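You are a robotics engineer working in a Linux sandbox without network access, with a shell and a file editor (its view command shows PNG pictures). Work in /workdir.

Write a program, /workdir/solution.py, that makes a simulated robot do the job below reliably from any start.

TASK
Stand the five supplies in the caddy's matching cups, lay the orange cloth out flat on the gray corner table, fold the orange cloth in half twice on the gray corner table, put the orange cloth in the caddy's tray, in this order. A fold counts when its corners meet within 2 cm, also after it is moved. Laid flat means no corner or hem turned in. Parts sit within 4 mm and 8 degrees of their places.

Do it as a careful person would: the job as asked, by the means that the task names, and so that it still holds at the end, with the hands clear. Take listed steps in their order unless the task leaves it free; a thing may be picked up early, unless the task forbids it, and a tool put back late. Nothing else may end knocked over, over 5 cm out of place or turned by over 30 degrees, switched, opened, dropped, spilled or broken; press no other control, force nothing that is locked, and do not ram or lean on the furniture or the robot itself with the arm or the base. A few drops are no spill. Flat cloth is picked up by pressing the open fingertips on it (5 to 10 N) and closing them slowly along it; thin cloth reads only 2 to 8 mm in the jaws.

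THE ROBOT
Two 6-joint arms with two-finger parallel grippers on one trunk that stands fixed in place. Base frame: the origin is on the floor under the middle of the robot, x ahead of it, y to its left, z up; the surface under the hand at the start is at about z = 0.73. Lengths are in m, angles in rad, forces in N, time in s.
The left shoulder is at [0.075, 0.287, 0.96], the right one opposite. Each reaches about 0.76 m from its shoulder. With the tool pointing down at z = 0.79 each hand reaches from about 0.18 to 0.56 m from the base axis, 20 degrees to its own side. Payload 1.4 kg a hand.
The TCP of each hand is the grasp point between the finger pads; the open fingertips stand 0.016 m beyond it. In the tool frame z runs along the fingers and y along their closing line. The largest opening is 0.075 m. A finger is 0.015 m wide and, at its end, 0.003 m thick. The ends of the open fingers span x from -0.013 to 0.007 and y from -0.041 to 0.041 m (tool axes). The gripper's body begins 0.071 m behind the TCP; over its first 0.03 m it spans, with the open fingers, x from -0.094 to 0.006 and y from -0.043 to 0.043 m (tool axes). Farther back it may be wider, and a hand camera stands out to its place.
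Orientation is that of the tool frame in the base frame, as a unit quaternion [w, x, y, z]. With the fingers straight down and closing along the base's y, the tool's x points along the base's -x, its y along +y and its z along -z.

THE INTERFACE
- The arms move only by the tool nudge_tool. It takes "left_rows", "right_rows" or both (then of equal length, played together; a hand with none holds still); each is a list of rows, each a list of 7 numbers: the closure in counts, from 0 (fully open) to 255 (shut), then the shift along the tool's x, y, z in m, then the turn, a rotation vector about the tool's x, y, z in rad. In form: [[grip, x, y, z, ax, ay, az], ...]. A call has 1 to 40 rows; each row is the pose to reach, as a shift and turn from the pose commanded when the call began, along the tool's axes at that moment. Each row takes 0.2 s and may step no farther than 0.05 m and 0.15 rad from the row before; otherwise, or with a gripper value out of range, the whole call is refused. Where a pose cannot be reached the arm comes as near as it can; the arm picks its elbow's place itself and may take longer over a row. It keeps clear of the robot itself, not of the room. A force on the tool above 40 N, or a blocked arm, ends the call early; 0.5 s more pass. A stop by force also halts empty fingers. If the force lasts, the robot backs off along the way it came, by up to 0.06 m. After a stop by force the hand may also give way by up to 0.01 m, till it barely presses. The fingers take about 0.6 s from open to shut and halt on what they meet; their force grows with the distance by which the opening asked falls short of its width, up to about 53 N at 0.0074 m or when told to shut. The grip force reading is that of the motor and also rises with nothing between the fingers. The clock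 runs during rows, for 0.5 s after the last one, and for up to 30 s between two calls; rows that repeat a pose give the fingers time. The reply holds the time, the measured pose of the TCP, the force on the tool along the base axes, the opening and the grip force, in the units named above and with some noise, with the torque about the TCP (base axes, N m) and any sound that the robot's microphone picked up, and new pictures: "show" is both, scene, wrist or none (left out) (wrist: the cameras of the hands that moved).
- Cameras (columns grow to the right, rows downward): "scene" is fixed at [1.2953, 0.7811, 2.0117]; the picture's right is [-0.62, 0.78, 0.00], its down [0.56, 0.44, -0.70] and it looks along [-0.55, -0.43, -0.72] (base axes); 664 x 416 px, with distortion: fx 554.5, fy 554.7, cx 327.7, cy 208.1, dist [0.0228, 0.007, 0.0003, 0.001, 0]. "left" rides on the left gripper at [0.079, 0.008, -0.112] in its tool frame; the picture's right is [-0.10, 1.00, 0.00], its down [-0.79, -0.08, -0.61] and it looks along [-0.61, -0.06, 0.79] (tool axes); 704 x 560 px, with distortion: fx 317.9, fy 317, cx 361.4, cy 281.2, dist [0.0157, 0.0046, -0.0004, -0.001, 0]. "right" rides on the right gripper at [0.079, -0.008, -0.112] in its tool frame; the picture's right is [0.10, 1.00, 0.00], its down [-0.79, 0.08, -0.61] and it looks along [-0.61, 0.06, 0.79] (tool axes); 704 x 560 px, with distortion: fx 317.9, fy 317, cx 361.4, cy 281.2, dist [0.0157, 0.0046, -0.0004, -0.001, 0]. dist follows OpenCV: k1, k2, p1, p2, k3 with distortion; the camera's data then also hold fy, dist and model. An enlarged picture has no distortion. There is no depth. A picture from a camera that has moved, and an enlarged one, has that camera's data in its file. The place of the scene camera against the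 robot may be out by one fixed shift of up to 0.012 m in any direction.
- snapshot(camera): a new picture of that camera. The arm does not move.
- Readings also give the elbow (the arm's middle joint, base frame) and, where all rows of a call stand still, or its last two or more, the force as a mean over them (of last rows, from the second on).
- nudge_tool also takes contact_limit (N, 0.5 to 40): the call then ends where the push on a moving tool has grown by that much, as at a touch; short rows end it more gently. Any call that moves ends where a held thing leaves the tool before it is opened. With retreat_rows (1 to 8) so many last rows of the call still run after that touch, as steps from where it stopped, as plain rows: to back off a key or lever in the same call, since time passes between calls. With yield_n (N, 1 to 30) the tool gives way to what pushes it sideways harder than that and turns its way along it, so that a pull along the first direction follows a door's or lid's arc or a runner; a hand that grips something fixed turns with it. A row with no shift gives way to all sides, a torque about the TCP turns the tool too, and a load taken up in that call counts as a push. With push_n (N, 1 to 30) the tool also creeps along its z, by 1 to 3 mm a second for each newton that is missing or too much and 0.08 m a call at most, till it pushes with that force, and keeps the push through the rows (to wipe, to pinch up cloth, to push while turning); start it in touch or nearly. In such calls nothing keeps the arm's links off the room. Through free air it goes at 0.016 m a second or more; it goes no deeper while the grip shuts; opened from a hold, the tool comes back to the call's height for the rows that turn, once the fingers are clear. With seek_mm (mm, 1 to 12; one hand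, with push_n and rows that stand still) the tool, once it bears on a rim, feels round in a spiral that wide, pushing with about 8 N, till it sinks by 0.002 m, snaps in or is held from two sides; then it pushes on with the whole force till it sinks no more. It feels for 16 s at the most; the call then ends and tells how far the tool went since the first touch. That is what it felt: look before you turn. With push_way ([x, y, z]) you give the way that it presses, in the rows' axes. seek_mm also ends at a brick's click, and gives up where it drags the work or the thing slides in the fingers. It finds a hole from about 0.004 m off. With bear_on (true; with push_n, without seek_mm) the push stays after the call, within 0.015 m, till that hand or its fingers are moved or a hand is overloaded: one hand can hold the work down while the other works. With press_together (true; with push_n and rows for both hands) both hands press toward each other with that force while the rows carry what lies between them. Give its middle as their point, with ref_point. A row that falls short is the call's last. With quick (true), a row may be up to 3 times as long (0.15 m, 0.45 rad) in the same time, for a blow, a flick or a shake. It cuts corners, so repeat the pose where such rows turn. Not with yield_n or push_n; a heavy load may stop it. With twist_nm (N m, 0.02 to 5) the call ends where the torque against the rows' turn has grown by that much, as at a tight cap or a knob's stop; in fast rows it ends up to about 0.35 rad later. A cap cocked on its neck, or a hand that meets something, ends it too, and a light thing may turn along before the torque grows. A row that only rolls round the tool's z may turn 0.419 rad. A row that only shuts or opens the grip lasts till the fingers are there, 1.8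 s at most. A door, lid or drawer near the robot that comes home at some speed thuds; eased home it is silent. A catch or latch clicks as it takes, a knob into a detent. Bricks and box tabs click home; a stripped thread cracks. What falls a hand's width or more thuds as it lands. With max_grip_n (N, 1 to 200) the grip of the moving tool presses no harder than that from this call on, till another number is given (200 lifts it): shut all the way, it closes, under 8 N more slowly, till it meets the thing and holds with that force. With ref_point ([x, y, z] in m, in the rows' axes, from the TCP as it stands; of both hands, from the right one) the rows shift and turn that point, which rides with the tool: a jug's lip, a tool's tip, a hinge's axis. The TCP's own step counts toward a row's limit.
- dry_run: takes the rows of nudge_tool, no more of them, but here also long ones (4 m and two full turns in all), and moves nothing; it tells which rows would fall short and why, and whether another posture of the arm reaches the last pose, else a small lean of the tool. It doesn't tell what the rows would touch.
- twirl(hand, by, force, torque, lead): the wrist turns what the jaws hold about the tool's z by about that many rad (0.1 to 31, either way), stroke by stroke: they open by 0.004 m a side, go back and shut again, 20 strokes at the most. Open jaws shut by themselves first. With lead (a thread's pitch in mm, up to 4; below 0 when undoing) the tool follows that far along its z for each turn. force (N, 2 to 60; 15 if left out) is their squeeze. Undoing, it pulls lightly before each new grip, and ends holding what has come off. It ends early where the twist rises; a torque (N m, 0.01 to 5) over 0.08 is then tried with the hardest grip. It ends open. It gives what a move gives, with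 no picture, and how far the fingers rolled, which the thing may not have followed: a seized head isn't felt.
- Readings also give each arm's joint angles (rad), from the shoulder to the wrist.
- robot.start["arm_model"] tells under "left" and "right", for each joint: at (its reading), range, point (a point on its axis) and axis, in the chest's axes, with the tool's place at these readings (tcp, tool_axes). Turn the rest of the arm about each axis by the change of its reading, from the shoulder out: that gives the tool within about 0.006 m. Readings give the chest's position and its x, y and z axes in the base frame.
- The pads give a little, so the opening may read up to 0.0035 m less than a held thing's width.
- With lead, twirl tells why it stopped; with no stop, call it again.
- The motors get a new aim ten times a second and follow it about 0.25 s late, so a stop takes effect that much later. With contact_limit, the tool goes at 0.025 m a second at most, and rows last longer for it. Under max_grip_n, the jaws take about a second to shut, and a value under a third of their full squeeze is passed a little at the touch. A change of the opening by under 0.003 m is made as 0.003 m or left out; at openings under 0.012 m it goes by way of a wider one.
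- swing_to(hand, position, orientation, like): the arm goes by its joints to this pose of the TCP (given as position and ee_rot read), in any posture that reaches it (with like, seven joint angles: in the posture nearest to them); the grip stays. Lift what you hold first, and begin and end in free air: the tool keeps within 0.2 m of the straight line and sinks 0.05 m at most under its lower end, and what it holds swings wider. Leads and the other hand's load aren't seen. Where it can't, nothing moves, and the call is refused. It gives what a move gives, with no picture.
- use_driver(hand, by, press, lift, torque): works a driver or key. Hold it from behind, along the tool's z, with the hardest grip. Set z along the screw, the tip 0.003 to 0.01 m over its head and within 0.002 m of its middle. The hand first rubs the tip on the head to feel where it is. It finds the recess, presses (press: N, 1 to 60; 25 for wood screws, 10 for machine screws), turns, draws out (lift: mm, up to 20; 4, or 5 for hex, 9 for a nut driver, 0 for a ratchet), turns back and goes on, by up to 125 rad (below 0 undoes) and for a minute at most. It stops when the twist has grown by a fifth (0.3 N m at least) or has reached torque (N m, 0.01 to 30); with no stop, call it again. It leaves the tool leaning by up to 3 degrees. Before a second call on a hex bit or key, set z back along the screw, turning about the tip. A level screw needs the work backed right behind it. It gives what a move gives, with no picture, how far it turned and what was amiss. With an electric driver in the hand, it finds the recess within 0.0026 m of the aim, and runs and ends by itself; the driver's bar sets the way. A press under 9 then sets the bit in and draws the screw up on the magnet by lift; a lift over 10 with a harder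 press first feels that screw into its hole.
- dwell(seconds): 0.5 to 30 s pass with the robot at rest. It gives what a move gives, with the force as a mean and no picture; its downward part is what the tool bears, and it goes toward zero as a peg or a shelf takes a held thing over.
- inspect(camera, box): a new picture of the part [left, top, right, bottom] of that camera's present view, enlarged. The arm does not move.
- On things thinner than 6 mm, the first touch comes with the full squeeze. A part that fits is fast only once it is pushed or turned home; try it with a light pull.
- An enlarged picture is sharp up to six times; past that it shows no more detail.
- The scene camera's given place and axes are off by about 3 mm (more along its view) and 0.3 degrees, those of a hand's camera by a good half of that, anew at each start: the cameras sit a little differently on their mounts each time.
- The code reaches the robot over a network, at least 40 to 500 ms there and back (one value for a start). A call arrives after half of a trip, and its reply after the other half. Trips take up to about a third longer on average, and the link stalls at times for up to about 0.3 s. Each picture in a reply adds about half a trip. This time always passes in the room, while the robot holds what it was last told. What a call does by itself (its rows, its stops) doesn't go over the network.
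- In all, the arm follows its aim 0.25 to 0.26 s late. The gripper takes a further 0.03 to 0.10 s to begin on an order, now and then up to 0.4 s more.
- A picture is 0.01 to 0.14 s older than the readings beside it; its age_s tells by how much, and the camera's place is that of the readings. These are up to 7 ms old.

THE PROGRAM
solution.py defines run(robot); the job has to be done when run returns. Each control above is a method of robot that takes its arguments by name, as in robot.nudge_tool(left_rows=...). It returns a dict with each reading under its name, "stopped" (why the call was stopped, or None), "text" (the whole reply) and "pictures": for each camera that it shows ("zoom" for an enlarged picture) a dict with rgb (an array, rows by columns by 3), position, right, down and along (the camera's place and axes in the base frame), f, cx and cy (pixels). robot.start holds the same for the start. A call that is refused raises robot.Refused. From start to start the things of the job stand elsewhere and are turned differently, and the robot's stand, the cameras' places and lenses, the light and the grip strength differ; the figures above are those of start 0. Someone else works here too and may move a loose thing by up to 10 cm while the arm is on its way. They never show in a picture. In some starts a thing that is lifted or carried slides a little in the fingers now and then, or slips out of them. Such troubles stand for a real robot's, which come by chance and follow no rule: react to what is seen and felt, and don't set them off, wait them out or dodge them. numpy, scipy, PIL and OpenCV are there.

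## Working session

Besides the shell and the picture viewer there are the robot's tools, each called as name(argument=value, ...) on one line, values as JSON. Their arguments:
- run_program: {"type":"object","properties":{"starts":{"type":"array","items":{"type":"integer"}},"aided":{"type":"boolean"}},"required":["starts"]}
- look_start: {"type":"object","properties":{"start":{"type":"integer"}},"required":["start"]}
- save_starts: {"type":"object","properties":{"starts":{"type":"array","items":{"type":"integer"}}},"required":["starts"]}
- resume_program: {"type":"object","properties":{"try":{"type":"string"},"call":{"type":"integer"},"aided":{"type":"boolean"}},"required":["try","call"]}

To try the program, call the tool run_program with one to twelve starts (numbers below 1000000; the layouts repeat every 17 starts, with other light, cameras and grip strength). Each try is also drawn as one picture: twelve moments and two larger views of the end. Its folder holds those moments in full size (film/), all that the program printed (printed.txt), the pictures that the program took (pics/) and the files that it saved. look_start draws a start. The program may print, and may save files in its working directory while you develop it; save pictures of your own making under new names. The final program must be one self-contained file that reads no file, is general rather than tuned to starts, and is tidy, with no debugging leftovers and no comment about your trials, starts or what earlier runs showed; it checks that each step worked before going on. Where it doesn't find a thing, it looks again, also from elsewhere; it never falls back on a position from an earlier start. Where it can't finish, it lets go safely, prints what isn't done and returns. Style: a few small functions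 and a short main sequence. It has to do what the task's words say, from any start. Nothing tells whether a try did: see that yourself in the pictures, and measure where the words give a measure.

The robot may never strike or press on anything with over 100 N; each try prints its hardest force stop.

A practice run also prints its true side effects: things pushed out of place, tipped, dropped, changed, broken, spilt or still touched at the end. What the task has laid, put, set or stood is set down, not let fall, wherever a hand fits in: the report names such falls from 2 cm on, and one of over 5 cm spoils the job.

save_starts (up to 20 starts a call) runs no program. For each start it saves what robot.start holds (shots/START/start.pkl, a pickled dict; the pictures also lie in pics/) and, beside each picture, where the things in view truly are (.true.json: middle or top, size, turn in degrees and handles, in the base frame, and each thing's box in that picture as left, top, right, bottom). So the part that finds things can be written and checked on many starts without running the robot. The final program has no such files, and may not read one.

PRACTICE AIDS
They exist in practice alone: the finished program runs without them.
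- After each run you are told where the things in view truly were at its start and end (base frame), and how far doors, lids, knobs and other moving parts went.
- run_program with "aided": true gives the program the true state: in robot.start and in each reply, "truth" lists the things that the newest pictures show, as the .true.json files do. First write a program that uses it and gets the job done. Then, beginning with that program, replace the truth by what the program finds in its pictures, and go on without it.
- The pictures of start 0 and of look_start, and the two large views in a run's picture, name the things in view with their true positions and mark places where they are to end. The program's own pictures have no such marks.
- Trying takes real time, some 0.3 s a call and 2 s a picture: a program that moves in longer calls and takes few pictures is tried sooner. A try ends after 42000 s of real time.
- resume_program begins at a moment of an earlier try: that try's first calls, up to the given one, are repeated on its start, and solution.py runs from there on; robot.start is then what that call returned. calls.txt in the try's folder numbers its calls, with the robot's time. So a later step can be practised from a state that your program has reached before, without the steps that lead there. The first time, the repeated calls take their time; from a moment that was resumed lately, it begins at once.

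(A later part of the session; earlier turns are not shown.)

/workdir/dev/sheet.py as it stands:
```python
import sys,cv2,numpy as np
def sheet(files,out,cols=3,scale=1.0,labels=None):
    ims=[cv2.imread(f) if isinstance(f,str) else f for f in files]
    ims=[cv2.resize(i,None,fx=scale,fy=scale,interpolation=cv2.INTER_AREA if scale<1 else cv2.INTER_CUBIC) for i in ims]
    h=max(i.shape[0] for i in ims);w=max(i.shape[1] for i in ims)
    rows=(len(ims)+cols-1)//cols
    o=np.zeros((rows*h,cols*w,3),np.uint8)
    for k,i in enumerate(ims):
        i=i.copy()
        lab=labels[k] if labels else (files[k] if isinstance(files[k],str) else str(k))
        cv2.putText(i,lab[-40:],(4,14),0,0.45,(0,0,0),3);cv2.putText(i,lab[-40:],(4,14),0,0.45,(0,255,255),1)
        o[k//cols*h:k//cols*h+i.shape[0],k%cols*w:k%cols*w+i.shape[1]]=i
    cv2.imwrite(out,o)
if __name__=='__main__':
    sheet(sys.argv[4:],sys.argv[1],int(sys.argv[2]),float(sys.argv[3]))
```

run_program(starts=[0,18,36,54,72,90,108,126,144,162,180,198], aided=true)

```text
start 0: the program ran to its end; ended at 266 s after 158 calls; force stops 0; side effects: none; picture: runs/024_start0/film.png
truly, at the start (base frame, m): green caddy middle [0.383, -0.144, 0.742], turned -97.0 degrees; alcohol bottle middle [0.412, -0.538, 0.748], turned -1.0 degrees; glue stick middle [0.354, -0.466, 0.778], turned -104.0 degrees; grease jar middle [0.279, -0.436, 0.758], turned -84.0 degrees; needle tube middle [0.349, -0.388, 0.773], turned -84.0 degrees; oil bottle middle [0.42, -0.341, 0.771], turned -84.0 degrees; orange cloth middle [0.554, 0.382, 0.731], its own corners [[0.41, 0.551, 0.731], [0.387, 0.249, 0.731], [0.689, 0.22, 0.731], [0.709, 0.519, 0.714]], 100% lying open; gray corner table top [0.456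, -0.085, 0.73], turned -90.0 degrees; caddy's tray top [0.348, -0.14, 0.734], turned -97.0 degrees; supplies board middle [0.349, -0.388, 0.736], turned -84.0 degrees; teal t-shirt middle [0.529, -0.59, 0.772], its own corners (two of the hem, then the upper outer ends) [[0.434, -0.6, 0.732], [0.55, -0.577, 0.731], [0.434, -0.664, 0.74], [0.452, -0.527, 0.733]], the middle of its top edge [0.613, -0.642, 0.74], 11% lying open
truly, at the end (base frame, m): green caddy middle [0.383, -0.144, 0.742], turned -97.0 degrees; alcohol bottle middle [0.412, -0.538, 0.748], turned -1.0 degrees; glue stick middle [0.354, -0.466, 0.778], turned -104.0 degrees; grease jar middle [0.279, -0.436, 0.758], turned -84.0 degrees; needle tube middle [0.349, -0.388, 0.773], turned -84.0 degrees; oil bottle middle [0.42, -0.341, 0.771], turned -84.0 degrees; orange cloth middle [0.384, 0.181, 0.739], its own corners [[0.322, 0.091, 0.731], [0.39, 0.105, 0.731], [0.327, 0.143, 0.731], [0.323, 0.1, 0.731]], 28% lying open; gray corner table top [0.456, -0.085, 0.73], turned -90.0 degrees; caddy's tray top [0.348, -0.14, 0.734], turned -97.0 degrees; supplies board middle [0.349, -0.388, 0.736], turned -84.0 degrees; teal t-shirt middle [0.529, -0.59, 0.772], its own corners (two of the hem, then the upper outer ends) [[0.434, -0.6, 0.732], [0.55, -0.577, 0.731], [0.434, -0.664, 0.74], [0.452, -0.527, 0.733]], the middle of its top edge [0.613, -0.642, 0.74], 11% lying open

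start 18: the program ran to its end; ended at 323 s after 172 calls; force stops 0; side effects: none; picture: runs/024_start18/film.png
truly, at the start (base frame, m): green caddy middle [0.437, -0.204, 0.742], turned -76.0 degrees; alcohol bottle middle [0.362, -0.483, 0.783], turned -87.0 degrees; glue stick middle [0.363, -0.407, 0.778], turned -93.0 degrees; grease jar middle [0.413, -0.549, 0.756], turned -146.0 degrees; needle tube middle [0.436, -0.451, 0.773], turned -93.0 degrees; oil bottle middle [0.513, -0.415, 0.771], turned -93.0 degrees; orange cloth middle [0.563, 0.342, 0.731], its own corners [[0.365, 0.441, 0.731], [0.461, 0.155, 0.731], [0.751, 0.246, 0.731], [0.655, 0.532, 0.733]], 100% lying open; gray corner table top [0.526, -0.156, 0.73], turned -90.0 degrees; caddy's tray top [0.403, -0.212, 0.734], turned -76.0 degrees; supplies board middle [0.436, -0.451, 0.736], turned -93.0 degrees; teal t-shirt middle [0.6, -0.661, 0.772], its own corners (two of the hem, then the upper outer ends) [[0.504, -0.671, 0.732], [0.621, -0.648, 0.731], [0.505, -0.735, 0.74], [0.523, -0.597, 0.733]], the middle of its top edge [0.683, -0.713, 0.74], 11% lying open
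truly, at the end (base frame, m): green caddy middle [0.437, -0.204, 0.742], turned -76.0 degrees; alcohol bottle middle [0.362, -0.483, 0.783], turned -87.0 degrees; glue stick middle [0.363, -0.407, 0.778], turned -93.0 degrees; grease jar middle [0.413, -0.549, 0.756], turned -146.0 degrees; needle tube middle [0.436, -0.451, 0.773], turned -93.0 degrees; oil bottle middle [0.513, -0.415, 0.771], turned -93.0 degrees; orange cloth middle [0.383, 0.174, 0.744], its own corners [[0.305, 0.091, 0.731], [0.502, 0.118, 0.731], [0.305, 0.098, 0.731], [0.405, 0.151, 0.737]], 27% lying open; gray corner table top [0.526, -0.156, 0.73], turned -90.0 degrees; caddy's tray top [0.403, -0.212, 0.734], turned -76.0 degrees; supplies board middle [0.436, -0.451, 0.736], turned -93.0 degrees

start 36: the program ran to its end; ended at 208 s after 124 calls; force stops 0; side effects: none; picture: runs/024_start36/film.png
truly, at the start (base frame, m): green caddy middle [0.367, -0.24, 0.742], turned -72.0 degrees; alcohol bottle middle [0.32, -0.617, 0.783], turned 25.0 degrees; glue stick middle [0.296, -0.568, 0.778], turned 34.0 degrees; grease jar middle [0.224, -0.615, 0.756], turned 144.0 degrees; needle tube middle [0.34, -0.543, 0.773], turned -102.0 degrees; oil bottle middle [0.422, -0.52, 0.771], turned -102.0 degrees; orange cloth middle [0.479, 0.28, 0.731], its own corners [[0.323, 0.438, 0.731], [0.322, 0.136, 0.731], [0.626, 0.129, 0.731], [0.626, 0.431, 0.733]], 100% lying open; gray corner table top [0.456, -0.226, 0.73], turned -90.0 degrees; caddy's tray top [0.333, -0.251, 0.734], turned -72.0 degrees; supplies board middle [0.34, -0.543, 0.736], turned -102.0 degrees
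truly, at the end (base frame, m): green caddy middle [0.367, -0.24, 0.742], turned -72.0 degrees; alcohol bottle middle [0.32, -0.617, 0.783], turned 25.0 degrees; glue stick middle [0.296, -0.568, 0.778], turned 34.0 degrees; grease jar middle [0.224, -0.615, 0.756], turned 144.0 degrees; needle tube middle [0.34, -0.543, 0.773], turned -102.0 degrees; oil bottle middle [0.422, -0.52, 0.771], turned -102.0 degrees; orange cloth middle [0.283, 0.205, 0.744], its own corners [[0.237, 0.123, 0.731], [0.216, 0.152, 0.731], [0.203, 0.136, 0.734], [0.237, 0.133, 0.731]], 21% lying open; gray corner table top [0.456, -0.226, 0.73], turned -90.0 degrees; caddy's tray top [0.333, -0.251, 0.734], turned -72.0 degrees; supplies board middle [0.34, -0.543, 0.736], turned -102.0 degrees
ended Failed('the cloth is out of reach')

start 54: the program ran to its end; ended at 235 s after 136 calls; force stops 0; side effects: none; picture: runs/024_start54/film.png
truly, at the start (base frame, m): green caddy middle [0.33, -0.234, 0.742], turned -78.0 degrees; alcohol bottle middle [0.491, -0.486, 0.748], turned -91.0 degrees; glue stick middle [0.31, -0.553, 0.778], turned -151.0 degrees; grease jar middle [0.21, -0.584, 0.756], turned 16.0 degrees; needle tube middle [0.299, -0.495, 0.773], turned -94.0 degrees; oil bottle middle [0.336, -0.634, 0.74], turned -4.0 degrees; orange cloth middle [0.435, 0.264, 0.731], its own corners [[0.356, 0.471, 0.731], [0.233, 0.195, 0.731], [0.508, 0.066, 0.731], [0.63, 0.342, 0.733]], 100% lying open; gray corner table top [0.42, -0.191, 0.73], turned -90.0 degrees; caddy's tray top [0.296, -0.241, 0.734], turned -78.0 degrees; supplies board middle [0.299, -0.495, 0.736], turned -94.0 degrees; teal t-shirt middle [0.493, -0.696, 0.772],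 its own corners (two of the hem, then the upper outer ends) [[0.398, -0.706, 0.732], [0.515, -0.683, 0.731], [0.399, -0.77, 0.74], [0.417, -0.633, 0.733]], the middle of its top edge [0.577, -0.749, 0.74], 11% lying open
truly, at the end (base frame, m): green caddy middle [0.33, -0.234, 0.742], turned -78.0 degrees; alcohol bottle middle [0.491, -0.486, 0.748], turned -91.0 degrees; glue stick middle [0.31, -0.553, 0.778], turned -151.0 degrees; grease jar middle [0.21, -0.584, 0.756], turned 16.0 degrees; needle tube middle [0.299, -0.495, 0.773], turned -94.0 degrees; oil bottle middle [0.336, -0.634, 0.74], turned -4.0 degrees; orange cloth middle [0.329, 0.252, 0.739], its own corners [[0.24, 0.177, 0.733], [0.279, 0.191, 0.731], [0.273, 0.222, 0.731], [0.305, 0.194, 0.733]], 28% lying open; gray corner table top [0.42, -0.191, 0.73], turned -90.0 degrees; caddy's tray top [0.296, -0.241, 0.734], turned -78.0 degrees; supplies board middle [0.299, -0.495, 0.736], turned -94.0 degrees; teal t-shirt middle [0.493, -0.696, 0.772], its own corners (two of the hem, then the upper outer ends) [[0.398, -0.706, 0.732], [0.515, -0.683, 0.731], [0.399, -0.77, 0.74], [0.417, -0.633, 0.733]], the middle of its top edge [0.577, -0.749, 0.74], 11% lying open
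ended Failed('the cloth is out of reach')

start 72: the program ran to its end; ended at 339 s after 167 calls; force stops 0; side effects: none; picture: runs/024_start72/film.png
truly, at the start (base frame, m): green caddy middle [0.433, -0.077, 0.742], turned -71.0 degrees; alcohol bottle middle [0.362, -0.584, 0.748], turned 0.0 degrees; glue stick middle [0.442, -0.556, 0.743], turned -178.0 degrees; grease jar middle [0.257, -0.513, 0.758], turned 166.0 degrees; needle tube middle [0.36, -0.433, 0.773], turned -87.0 degrees; oil bottle middle [0.433, -0.389, 0.771], turned -87.0 degrees; orange cloth middle [0.574, 0.335, 0.731], its own corners [[0.425, 0.499, 0.731], [0.411, 0.197, 0.731], [0.714, 0.177, 0.731], [0.728, 0.479, 0.733]], 100% lying open; gray corner table top [0.491, -0.12, 0.73], turned -90.0 degrees; caddy's tray top [0.4, -0.088, 0.734], turned -71.0 degrees; supplies board middle [0.361, -0.433, 0.736], turned -87.0 degrees
truly, at the end (base frame, m): green caddy middle [0.433, -0.077, 0.742], turned -71.0 degrees; alcohol bottle middle [0.362, -0.584, 0.748], turned 0.0 degrees; glue stick middle [0.442, -0.556, 0.743], turned -178.0 degrees; grease jar middle [0.257, -0.513, 0.758], turned 166.0 degrees; needle tube middle [0.36, -0.433, 0.773], turned -87.0 degrees; oil bottle middle [0.433, -0.389, 0.771], turned -87.0 degrees; orange cloth middle [0.414, 0.239, 0.745], its own corners [[0.366, 0.183, 0.734], [0.42, 0.149, 0.731], [0.333, 0.271, 0.731], [0.434, 0.21, 0.732]], 25% lying open; gray corner table top [0.491, -0.12, 0.73], turned -90.0 degrees; caddy's tray top [0.4, -0.088, 0.734], turned -71.0 degrees; supplies board middle [0.361, -0.433, 0.736], turned -87.0 degrees; teal t-shirt middle [0.564, -0.625, 0.772],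 its own corners (two of the hem, then the upper outer ends) [[0.469, -0.635, 0.732], [0.586, -0.613, 0.731], [0.47, -0.7, 0.74], [0.488, -0.562, 0.733]], the middle of its top edge [0.648, -0.678, 0.74], 11% lying open

start 90: the program ran to its end; ended at 286 s after 164 calls; force stops 0; side effects: none; picture: runs/024_start90/film.png
truly, at the start (base frame, m): green caddy middle [0.367, -0.172, 0.742], turned -87.0 degrees; alcohol bottle middle [0.51, -0.393, 0.748], turned -82.0 degrees; glue stick middle [0.253, -0.408, 0.778], turned -87.0 degrees; grease jar middle [0.258, -0.488, 0.758], turned -87.0 degrees; needle tube middle [0.33, -0.444, 0.773], turned -87.0 degrees; oil bottle middle [0.318, -0.507, 0.771], turned 61.0 degrees; orange cloth middle [0.467, 0.307, 0.731], its own corners [[0.262, 0.392, 0.731], [0.379, 0.113, 0.731], [0.661, 0.224, 0.731], [0.545, 0.503, 0.733]], 100% lying open; gray corner table top [0.456, -0.156, 0.73], turned -90.0 degrees; caddy's tray top [0.332, -0.174, 0.734], turned -87.0 degrees; supplies board middle [0.33, -0.444, 0.736], turned -87.0 degrees; teal t-shirt middle [0.529, -0.661, 0.772], its own corners (two of the hem, then the upper outer ends) [[0.434, -0.671, 0.732], [0.55, -0.648, 0.731], [0.434, -0.735, 0.74], [0.452, -0.597, 0.733]], the middle of its top edge [0.613, -0.713, 0.74], 11% lying open
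truly, at the end (base frame, m): green caddy middle [0.367, -0.172, 0.742], turned -87.0 degrees; alcohol bottle middle [0.51, -0.393, 0.748], turned -82.0 degrees; glue stick middle [0.253, -0.408, 0.778], turned -87.0 degrees; grease jar middle [0.258, -0.488, 0.758], turned -87.0 degrees; needle tube middle [0.33, -0.444, 0.773], turned -87.0 degrees; oil bottle middle [0.318, -0.507, 0.771], turned 61.0 degrees; orange cloth middle [0.396, 0.185, 0.74], its own corners [[0.308, 0.107, 0.738], [0.339, 0.174, 0.731], [0.295, 0.152, 0.731], [0.325, 0.121, 0.731]], 28% lying open; gray corner table top [0.456, -0.156, 0.73], turned -90.0 degrees; caddy's tray top [0.332, -0.174, 0.734], turned -87.0 degrees; supplies board middle [0.33, -0.444, 0.736], turned -87.0 degrees

start 108: the program ran to its end; ended at 184 s after 112 calls; force stops 0; side effects: bed cloth is still touched; picture: runs/024_start108/film.png
truly, at the start (base frame, m): green caddy middle [0.414, -0.076, 0.742], turned -111.0 degrees; alcohol bottle middle [0.546, -0.496, 0.748], turned 86.0 degrees; glue stick middle [0.226, -0.506, 0.772], turned -94.0 degrees; grease jar middle [0.313, -0.508, 0.757], turned 144.0 degrees; needle tube middle [0.361, -0.42, 0.773], turned -90.0 degrees; oil bottle middle [0.436, -0.38, 0.771], turned -90.0 degrees; orange cloth middle [0.576, 0.319, 0.731], its own corners [[0.451, 0.501, 0.731], [0.396, 0.204, 0.731], [0.694, 0.144, 0.731], [0.748, 0.441, 0.733]], 100% lying open; gray corner table top [0.491, -0.12, 0.73], turned -90.0 degrees; caddy's tray top [0.381, -0.064, 0.734], turned -111.0 degrees; supplies board middle [0.361, -0.42, 0.736], turned -90.0 degrees; teal t-shirt middle [0.564, -0.625, 0.772], its own corners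 (two of the hem, then the upper outer ends) [[0.469, -0.635, 0.732], [0.586, -0.613, 0.731], [0.47, -0.7, 0.74], [0.488, -0.562, 0.733]], the middle of its top edge [0.648, -0.678, 0.74], 11% lying open
truly, at the end (base frame, m): green caddy middle [0.414, -0.076, 0.742], turned -111.0 degrees; alcohol bottle middle [0.546, -0.496, 0.748], turned 86.0 degrees; glue stick middle [0.226, -0.506, 0.772], turned -94.0 degrees; grease jar middle [0.313, -0.508, 0.757], turned 144.0 degrees; needle tube middle [0.361, -0.42, 0.773], turned -90.0 degrees; oil bottle middle [0.436, -0.38, 0.771], turned -90.0 degrees; orange cloth middle [0.31, 0.318, 0.742], its own corners [[0.268, 0.211, 0.747], [0.229, 0.251, 0.731], [0.205, 0.382, 0.731], [0.302, 0.305, 0.734]], 31% lying open; gray corner table top [0.491, -0.12, 0.73], turned -90.0 degrees; caddy's tray top [0.381, -0.064, 0.734], turned -111.0 degrees
ended Failed('the cloth is out of reach')

start 126: the program ran to its end; ended at 331 s after 159 calls; force stops 0; side effects: none; picture: runs/024_start126/film.png
truly, at the start (base frame, m): green caddy middle [0.366, -0.118, 0.742], turned -70.0 degrees; alcohol bottle middle [0.396, -0.557, 0.777], turned -10.0 degrees; glue stick middle [0.458, -0.519, 0.778], turned -8.0 degrees; grease jar middle [0.238, -0.557, 0.752], turned 30.0 degrees; needle tube middle [0.364, -0.444, 0.773], turned -102.0 degrees; oil bottle middle [0.344, -0.509, 0.771], turned -2.0 degrees; orange cloth middle [0.465, 0.316, 0.731], its own corners [[0.301, 0.465, 0.731], [0.315, 0.163, 0.731], [0.619, 0.172, 0.731], [0.604, 0.474, 0.733]], 100% lying open; gray corner table top [0.456, -0.156, 0.73], turned -90.0 degrees; caddy's tray top [0.333, -0.13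, 0.734], turned -70.0 degrees; supplies board middle [0.364, -0.444, 0.736], turned -102.0 degrees
truly, at the end (base frame, m): green caddy middle [0.366, -0.118, 0.742], turned -70.0 degrees; alcohol bottle middle [0.396, -0.557, 0.777], turned -10.0 degrees; glue stick middle [0.458, -0.519, 0.778], turned -8.0 degrees; grease jar middle [0.238, -0.557, 0.752], turned 30.0 degrees; needle tube middle [0.364, -0.444, 0.773], turned -102.0 degrees; oil bottle middle [0.344, -0.509, 0.771], turned -2.0 degrees; orange cloth middle [0.377, 0.216, 0.74], its own corners [[0.289, 0.111, 0.752], [0.308, 0.182, 0.731], [0.305, 0.269, 0.731], [0.354, 0.176, 0.733]], 34% lying open; gray corner table top [0.456, -0.156, 0.73], turned -90.0 degrees; caddy's tray top [0.333, -0.13, 0.734], turned -70.0 degrees; supplies board middle [0.364, -0.444, 0.736], turned -102.0 degrees

start 144: the program ran to its end; ended at 200 s after 127 calls; force stops 0; side effects: bed cloth is still touched; picture: runs/024_start144/film.png
truly, at the start (base frame, m): green caddy middle [0.349, -0.195, 0.742], turned -96.0 degrees; alcohol bottle middle [0.386, -0.565, 0.783], turned 32.0 degrees; glue stick middle [0.22, -0.447, 0.778], turned -90.0 degrees; grease jar middle [0.182, -0.56, 0.758], turned 28.0 degrees; needle tube middle [0.295, -0.487, 0.773], turned -90.0 degrees; oil bottle middle [0.295, -0.611, 0.74], turned 4.0 degrees; orange cloth middle [0.526, 0.305, 0.73], its own corners [[0.389, 0.48, 0.731], [0.354, 0.179, 0.731], [0.655, 0.138, 0.731], [0.662, 0.41, 0.674]], 100% lying open; gray corner table top [0.42, -0.191, 0.73], turned -90.0 degrees; caddy's tray top [0.315, -0.191, 0.734], turned -96.0 degrees; supplies board middle [0.295, -0.487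, 0.736], turned -90.0 degrees; teal t-shirt middle [0.493, -0.696, 0.772], its own corners (two of the hem, then the upper outer ends) [[0.398, -0.706, 0.732], [0.515, -0.683, 0.731], [0.399, -0.77, 0.74], [0.417, -0.633, 0.733]], the middle of its top edge [0.577, -0.749, 0.74], 11% lying open
truly, at the end (base frame, m): green caddy middle [0.349, -0.195, 0.742], turned -96.0 degrees; alcohol bottle middle [0.386, -0.565, 0.783], turned 32.0 degrees; glue stick middle [0.22, -0.447, 0.778], turned -90.0 degrees; grease jar middle [0.182, -0.56, 0.758], turned 28.0 degrees; needle tube middle [0.295, -0.487, 0.773], turned -90.0 degrees; oil bottle middle [0.295, -0.611, 0.74], turned 4.0 degrees; orange cloth middle [0.258, 0.196, 0.74], its own corners [[0.206, 0.098, 0.731], [0.244, 0.097, 0.731], [0.131, 0.187, 0.731], [0.273, 0.178, 0.734]], 31% lying open; gray corner table top [0.42, -0.191, 0.73], turned -90.0 degrees; caddy's tray top [0.315, -0.191, 0.734], turned -96.0 degrees
ended Failed('the cloth is out of reach')

start 162: the program ran to its end; ended at 305 s after 159 calls; force stops 0; side effects: none; picture: runs/024_start162/film.png
truly, at the start (base frame, m): green caddy middle [0.37, -0.129, 0.742], turned -68.0 degrees; alcohol bottle middle [0.528, -0.44, 0.748], turned -96.0 degrees; glue stick middle [0.202, -0.548, 0.772], turned -51.0 degrees; grease jar middle [0.289, -0.539, 0.756], turned -14.0 degrees; needle tube middle [0.337, -0.444, 0.773], turned -87.0 degrees; oil bottle middle [0.419, -0.56, 0.765], turned -41.0 degrees; orange cloth middle [0.549, 0.335, 0.73], its own corners [[0.386, 0.485, 0.731], [0.4, 0.183, 0.731], [0.704, 0.192, 0.731], [0.672, 0.476, 0.689]], 100% lying open; gray corner table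 top [0.456, -0.156, 0.73], turned -90.0 degrees; caddy's tray top [0.337, -0.143, 0.734], turned -68.0 degrees; supplies board middle [0.337, -0.444, 0.736], turned -87.0 degrees; teal t-shirt middle [0.529, -0.661, 0.772], its own corners (two of the hem, then the upper outer ends) [[0.434, -0.671, 0.732], [0.55, -0.648, 0.731], [0.434, -0.735, 0.74], [0.452, -0.597, 0.733]], the middle of its top edge [0.613, -0.713, 0.74], 11% lying open
truly, at the end (base frame, m): green caddy middle [0.37, -0.129, 0.742], turned -68.0 degrees; alcohol bottle middle [0.528, -0.44, 0.748], turned -96.0 degrees; glue stick middle [0.202, -0.548, 0.772], turned -51.0 degrees; grease jar middle [0.289, -0.539, 0.756], turned -14.0 degrees; needle tube middle [0.337, -0.444, 0.773], turned -87.0 degrees; oil bottle middle [0.419, -0.56, 0.765], turned -41.0 degrees; orange cloth middle [0.399, 0.215, 0.745], its own corners [[0.288, 0.113, 0.738], [0.374, 0.169, 0.731], [0.343, 0.241, 0.731], [0.409, 0.201, 0.732]], 25% lying open; gray corner table top [0.456, -0.156, 0.73], turned -90.0 degrees; caddy's tray top [0.337, -0.143, 0.734], turned -68.0 degrees; supplies board middle [0.337, -0.444, 0.736], turned -87.0 degrees; teal t-shirt middle [0.529, -0.661, 0.772], its own corners (two of the hem, then the upper outer ends) [[0.434, -0.671, 0.732], [0.55, -0.648, 0.731], [0.434, -0.735, 0.74], [0.452, -0.597, 0.733]], the middle of its top edge [0.613, -0.713, 0.74], 11% lying open

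start 180: the program ran to its end; ended at 287 s after 157 calls; force stops 0; side effects: none; picture: runs/024_start180/film.png
truly, at the start (base frame, m): green caddy middle [0.381, -0.235, 0.742], turned -94.0 degrees; alcohol bottle middle [0.399, -0.608, 0.748], turned 179.0 degrees; glue stick middle [0.19, -0.554, 0.772], turned 122.0 degrees; grease jar middle [0.282, -0.534, 0.758], turned 28.0 degrees; needle tube middle [0.325, -0.455, 0.773], turned -90.0 degrees; oil bottle middle [0.452, -0.471, 0.765], turned 20.0 degrees; orange cloth middle [0.47, 0.351, 0.731], its own corners [[0.298, 0.491, 0.731], [0.33, 0.19, 0.731], [0.633, 0.217, 0.731], [0.6, 0.517, 0.733]], 100% lying open; gray corner table top [0.456, -0.156, 0.73], turned -90.0 degrees; caddy's tray top [0.346, -0.233, 0.734], turned -94.0 degrees; supplies board middle [0.325, -0.455, 0.736], turned -90.0 degrees; teal t-shirt middle [0.529, -0.661, 0.772], its own corners (two of the hem, then the upper outer ends) [[0.434, -0.671, 0.732], [0.55, -0.648, 0.731], [0.434, -0.735, 0.74], [0.452, -0.597, 0.733]], the middle of its top edge [0.613, -0.713, 0.74], 11% lying open
truly, at the end (base frame, m): green caddy middle [0.381, -0.235, 0.742], turned -94.0 degrees; alcohol bottle middle [0.399, -0.608, 0.748], turned 179.0 degrees; glue stick middle [0.19, -0.554, 0.772], turned 122.0 degrees; grease jar middle [0.282, -0.534, 0.758], turned 28.0 degrees; needle tube middle [0.325, -0.455, 0.773], turned -90.0 degrees; oil bottle middle [0.452, -0.471, 0.765], turned 20.0 degrees; orange cloth middle [0.388, 0.179, 0.737], its own corners [[0.304, 0.089, 0.733], [0.338, 0.146, 0.732], [0.317, 0.178, 0.731], [0.322, 0.105, 0.734]], 31% lying open; gray corner table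 top [0.456, -0.156, 0.73], turned -90.0 degrees; caddy's tray top [0.346, -0.233, 0.734], turned -94.0 degrees; supplies board middle [0.325, -0.455, 0.736], turned -90.0 degrees; teal t-shirt middle [0.529, -0.661, 0.772], its own corners (two of the hem, then the upper outer ends) [[0.434, -0.671, 0.732], [0.55, -0.648, 0.731], [0.434, -0.735, 0.74], [0.452, -0.597, 0.733]], the middle of its top edge [0.613, -0.713, 0.74], 11% lying open

start 198: the program ran to its end; ended at 195 s after 117 calls; force stops 0; side effects: bed cloth is still touched; picture: runs/024_start198/film.png
truly, at the start (base frame, m): green caddy middle [0.324, -0.187, 0.742], turned -94.0 degrees; alcohol bottle middle [0.369, -0.512, 0.783], turned -86.0 degrees; glue stick middle [0.241, -0.617, 0.743], turned 4.0 degrees; grease jar middle [0.341, -0.571, 0.756], turned -36.0 degrees; needle tube middle [0.292, -0.477, 0.773], turned -86.0 degrees; oil bottle middle [0.428, -0.473, 0.765], turned 171.0 degrees; orange cloth middle [0.436, 0.296, 0.731], its own corners [[0.289, 0.461, 0.731], [0.272, 0.16, 0.731], [0.575, 0.137, 0.731], [0.591, 0.439, 0.733]], 100% lying open; gray corner table top [0.42, -0.191, 0.73], turned -90.0 degrees; caddy's tray top [0.289, -0.185, 0.734], turned -94.0 degrees; supplies board middle [0.292, -0.477, 0.736], turned -86.0 degrees; teal t-shirt middle [0.493, -0.696, 0.772], its own corners (two of the hem, then the upper outer ends) [[0.398, -0.706, 0.732], [0.515, -0.683, 0.731], [0.399, -0.77, 0.74], [0.417, -0.633, 0.733]], the middle of its top edge [0.577, -0.749, 0.74], 11% lying open
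truly, at the end (base frame, m): green caddy middle [0.324, -0.187, 0.742], turned -94.0 degrees; alcohol bottle middle [0.369, -0.512, 0.783], turned -86.0 degrees; glue stick middle [0.241, -0.617, 0.743], turned 4.0 degrees; grease jar middle [0.341, -0.571, 0.756], turned -36.0 degrees; needle tube middle [0.292, -0.477, 0.773], turned -86.0 degrees; oil bottle middle [0.428, -0.473, 0.765], turned 171.0 degrees; orange cloth middle [0.274, 0.255, 0.742], its own corners [[0.237, 0.168, 0.745], [0.205, 0.185, 0.731], [0.166, 0.327, 0.731], [0.309, 0.206, 0.732]], 29% lying open; gray corner table top [0.42, -0.191, 0.73], turned -90.0 degrees; caddy's tray top [0.289, -0.185, 0.734], turned -94.0 degrees
ended Failed('the cloth is out of reach')
```

```bash
cd /workdir; for s in 0 18 36 54 72 90 108 126 144 162 180 198; do echo "== $s"; cut -d' ' -f2- runs/024_start$s/log.txt | awk '/ pinch/{n++; if(n==1) next} /^pat/{print; exit} /seen|aim|strip/{next} {print}' | sed 's/\[\[[-0-9,]*\],\[[-0-9,]*\]\] \[[0-9.,]*\] \(\[[0-9.,]*\]\) span/\1/' | cut -c1-130; done
```

```text
== 0
t18
fold1 [[-8,7],[-4,8]] top 16 
 pinch [10,12] [1.7,3.6] 127
up [[2,-7,2],[4,-4,1]] B  [1.7,3.6]
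hang B [39,-64,21] A [-3,-3,1] z 65
down [[7,-8,3],[9,-4,2]] B [[15,0,-10],[-56,45,-10]] [1.5,3.6]
fold2 =84 [[-1,-22,1],[-2,-11,1],[34,-10,1],[-32,43,1]]
pat =84 [[-1,-22,1],[-2,-11,1],[34,-10,1],[-32,43,1]]
== 18
t26
fold1 [[11,1],[-4,2]] top 21 
 pinch [9,10] [2.7,3.8] 119
up [[-14,-16,5],[-13,-17,1]] B  [2.7,3.8]
hang B [-2,-5,22] A [-3,-9,16] z 89
down [[-15,-12,6],[-15,2,-6]] B [[16,-31,-8],[-46,-6,-8]] [2.7,3.8]
fold2 =66 [[-3,-1,1],[3,14,3],[29,-22,1],[-29,10,1]]
pat =68 [[-9,0,2],[6,14,3],[30,-27,1],[-25,13,1]]
== 36
c40
fold1 [[-7,7],[-5,7]] top 15 
 pinch [10,15] [2.3,4.7] 106
up [[2,-17,-2],[2,-12,-2]] B  [2.3,4.4]
hang B [-5,15,11] A [-1,-6,-1] z 52
down [[4,-17,-3],[4,-11,-4]] B [[-28,7,-11],[-38,-12,-2]] [2.3,4.4]
fold2 =36 [[14,-13,1],[14,-3,1],[-7,16,1],[-20,0,4]]
== 54
r30
fold1 [[-5,5],[-8,7]] top 14 
 pinch [14,10] [1.9,4.3] 105
up [[12,-8,2],[-22,-8,-22]] B  [1.9,4.3]
hang B [16,0,0] A [-13,-8,47] z 33
down [[12,-9,0],[60,-4,-9]] B [[34,-11,-10],[23,20,-10]] [1.9,4.3]
fold2 =63 [[-28,-23,3],[31,1,3],[5,-5,1],[-6,26,1]]
pat =67 [[-34,-19,3],[31,-2,3],[5,-5,1],[-1,26,1]]
== 72
t18
fold1 [[-6,5],[-35,9]] top 19 
 pinch [12,13] [2.1,7.3] 108
up [[-13,-5,-4],[10,6,-19]] B  [2.1,6.5]
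hang B [18,-91,52] A [-27,-25,34] z 73
down [[-11,-6,-3],[52,35,-2]] B [[60,-45,-6],[-24,77,-1]] [2.1,6.8]
fold2 =148 [[-35,-20,1],[33,19,5],[44,-59,1],[-44,61,6]]
pat =147 [[-48,-12,1],[38,15,5],[45,-62,1],[-36,61,5]]
== 90
t26
fold1 [[-7,6],[-7,7]] top 16 
 pinch [11,10] [3.1,4.5] 112
up [[-13,-7,1],[-4,1,-1]] B  [3.1,4.5]
hang B [-2,-43,38] A [-9,-9,2] z 100
down [[-11,-8,2],[-1,1,-1]] B [[28,-27,-8],[-37,17,-8]] [3.1,4.5]
fold2 =110 [[-3,-13,1],[5,4,1],[43,-28,1],[-45,37,1]]
pat =109 [[-3,-16,1],[2,1,1],[45,-24,1],[-45,39,1]]
== 108
c40
fold1 [[-19,7],[-6,9]] top 30 
 pinch [8,11] [2.0,3.1] 115
up [[-1,-14,-2],[-33,-5,-18]] B  [2.0,3.1]
hang B [64,-78,15] A [38,-100,72] z 58
== 126
r42
MOVE fell short
fold1 [[-4,1],[-7,2]] top 12 
 pinch [10,12] [2.0,7.5] 106
up [[-6,7,0],[-29,11,-21]] B  [2.0,4.3]
hang B [2,-34,8] A [40,-34,51] z 45
down [[-9,2,0],[23,42,-6]] B [[25,-16,-9],[-7,68,-9]] [2.0,4.3]
fold2 =97 [[-35,-42,1],[20,23,4],[21,-33,1],[-7,51,1]]
pat =94 [[-35,-40,1],[20,23,4],[21,-34,1],[-7,50,1]]
== 144
t18
fold1 [[-4,7],[-8,8]] top 14 
 pinch [12,12] [2.3,3.4] 118
up [[-4,0,-4],[3,1,-10]] B  [2.3,3.4]
hang B [8,-83,53] A [8,-93,88] z 79
down [[3,-4,-5],[55,74,-9]] B [[31,-10,-12],[-88,77,-12]] [2.3,3.4]
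MOVE fell short
fold2 =144 [[-8,-42,1],[60,38,4],[30,-43,1],[-82,47,1]]
== 162
t26
fold1 [[-4,2],[-35,6]] top 16 
 pinch [11,12] [2.1,6.2] 105
up [[-6,-9,-2],[-36,27,-14]] B  [2.1,3.5]
hang B [36,-122,53] A [23,-89,84] z 96
down [[-5,-9,-1],[28,30,-6]] B [[34,-32,-7],[-46,99,-7]] [2.1,3.5]
fold2 =152 [[-28,-37,1],[31,9,2],[33,-54,1],[-37,81,1]]
pat =152 [[-36,-39,7],[34,10,2],[36,-53,1],[-34,83,1]]
== 180
c40
fold1 [[-8,7],[-5,9]] top 15 
 pinch [12,15] [3.1,3.4] 103
up [[2,-25,2],[3,-12,-6]] B  [3.1,3.4]
hang B [17,-22,15] A [-3,-12,8] z 60
down [[0,-25,0],[5,-13,-8]] B [[1,-12,-11],[-25,19,-10]] [2.9,3.4]
MOVE fell short
fold2 =56 [[-7,-24,16],[1,-6,1],[17,0,1],[-10,30,1]]
pat =58 [[-11,-27,1],[-2,-3,1],[20,-1,1],[-6,30,1]]
== 198
r42
fold1 [[-8,3],[-8,8]] top 15 
 pinch [10,10] [1.8,3.2] 110
up [[1,1,-2],[-25,11,-21]] B  [1.8,3.2]
hang B [31,-41,10] A [2,-7,49] z 42
```

```bash
cd /workdir; python dev/sheet.py dev/s2.png 4 0.5 $(for s in 0 18 180 162; do ls runs/024_start$s/z*_{up,hang,down,fold2}.jpg | sort; done)
```

```text
(no output)
```

View /workdir/dev/s2.png

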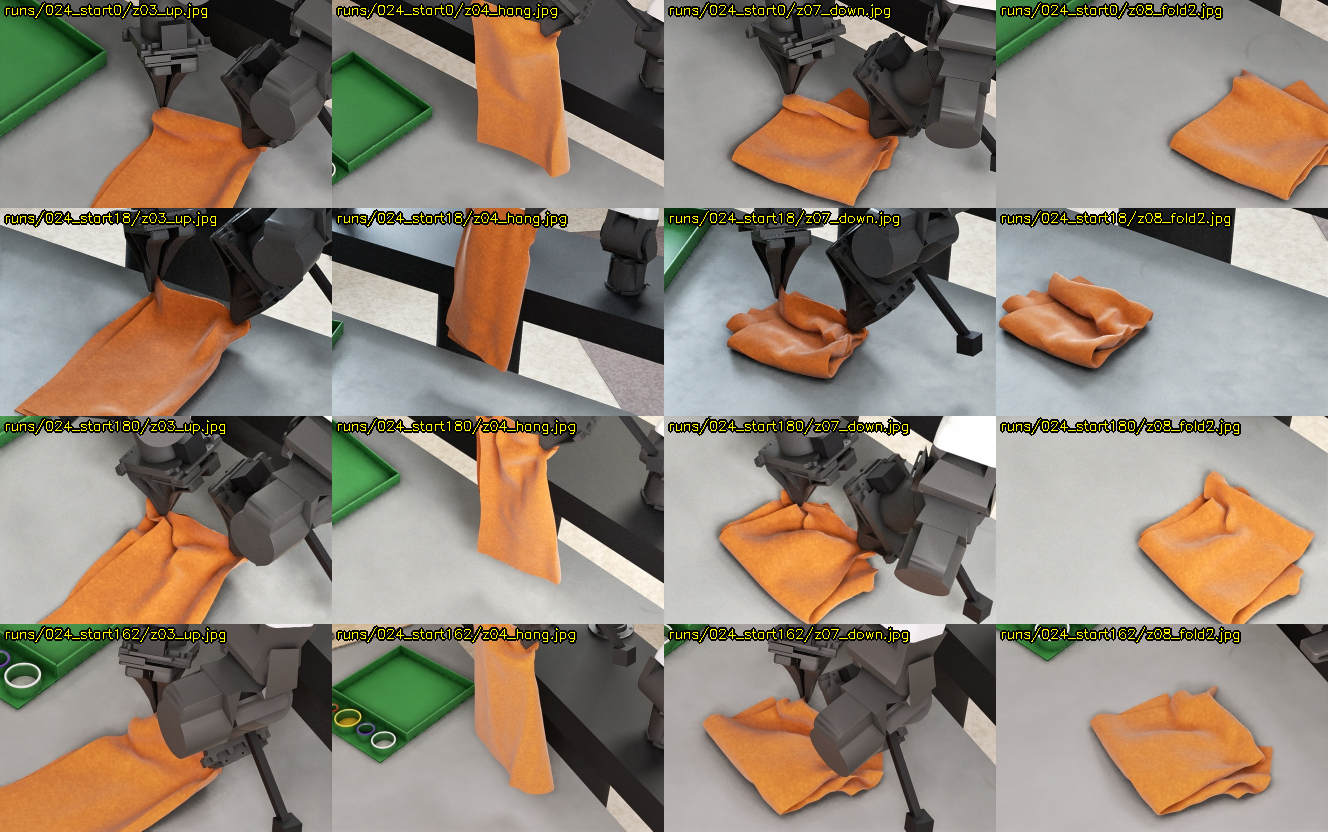

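```bash
cd /workdir; ls; wc -l src/*.py dev/*.py
```

```text
dev
pics
runs
shots
solution.py
src
start0
   570 src/a_base.py
   162 src/b_find.py
   109 src/c_plan.py
   241 src/d_supplies.py
    58 src/e_see.py
   129 src/f_cloth.py
    77 dev/base17.py
    53 dev/core.py
    59 dev/dbg.py
    29 dev/exp1.py
    57 dev/exp10.py
    68 dev/exp11.py
    90 dev/exp12.py
   100 dev/exp13.py
    78 dev/exp14.py
   100 dev/exp15.py
    91 dev/exp16.py
    38 dev/exp17.py
    28 dev/exp2.py
    44 dev/exp3.py
    58 dev/exp4.py
    64 dev/exp5.py
    18 dev/exp6.py
    49 dev/exp7.py
    82 dev/exp8.py
    16 dev/exp9.py
    21 dev/g1.py
    75 dev/lib0.py
     7 dev/lint.py
    16 dev/load.py
    16 dev/m1.py
    58 dev/m10.py
     9 dev/m11.py
    17 dev/m12.py
    84 dev/m2.py
    38 dev/m3.py
    36 dev/m4.py
    15 dev/m5.py
     7 dev/m6.py
    11 dev/m7.py
    15 dev/m8.py
    55 dev/m9.py
     9 dev/mock.py
    22 dev/ortho.py
  1269 dev/prog.py
    15 dev/sheet.py
    45 dev/sim.py
    24 dev/sup.py
    15 dev/t1.py
    15 dev/t2.py
    10 dev/u1.py
    13 dev/u2.py
    23 dev/u3.py
    20 dev/u4.py
    17 dev/u5.py
    11 dev/u6.py
     6 dev/u7.py
    17 dev/u8.py
    11 dev/u9.py
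    20 dev/v1.py
    15 dev/v2.py
    30 dev/v3.py
    15 dev/v4.py
     7 dev/v5.py
    11 dev/w1.py
    24 dev/w2.py
    10 dev/w3.py
    12 dev/w4.py
    12 dev/x1.py
    13 dev/x2.py
    15 dev/x3.py
    15 dev/x4.py
    13 dev/x5.py
    15 dev/x6.py
    19 dev/x7.py
    27 dev/x8.py
    15 dev/y1.py
  4778 total
```

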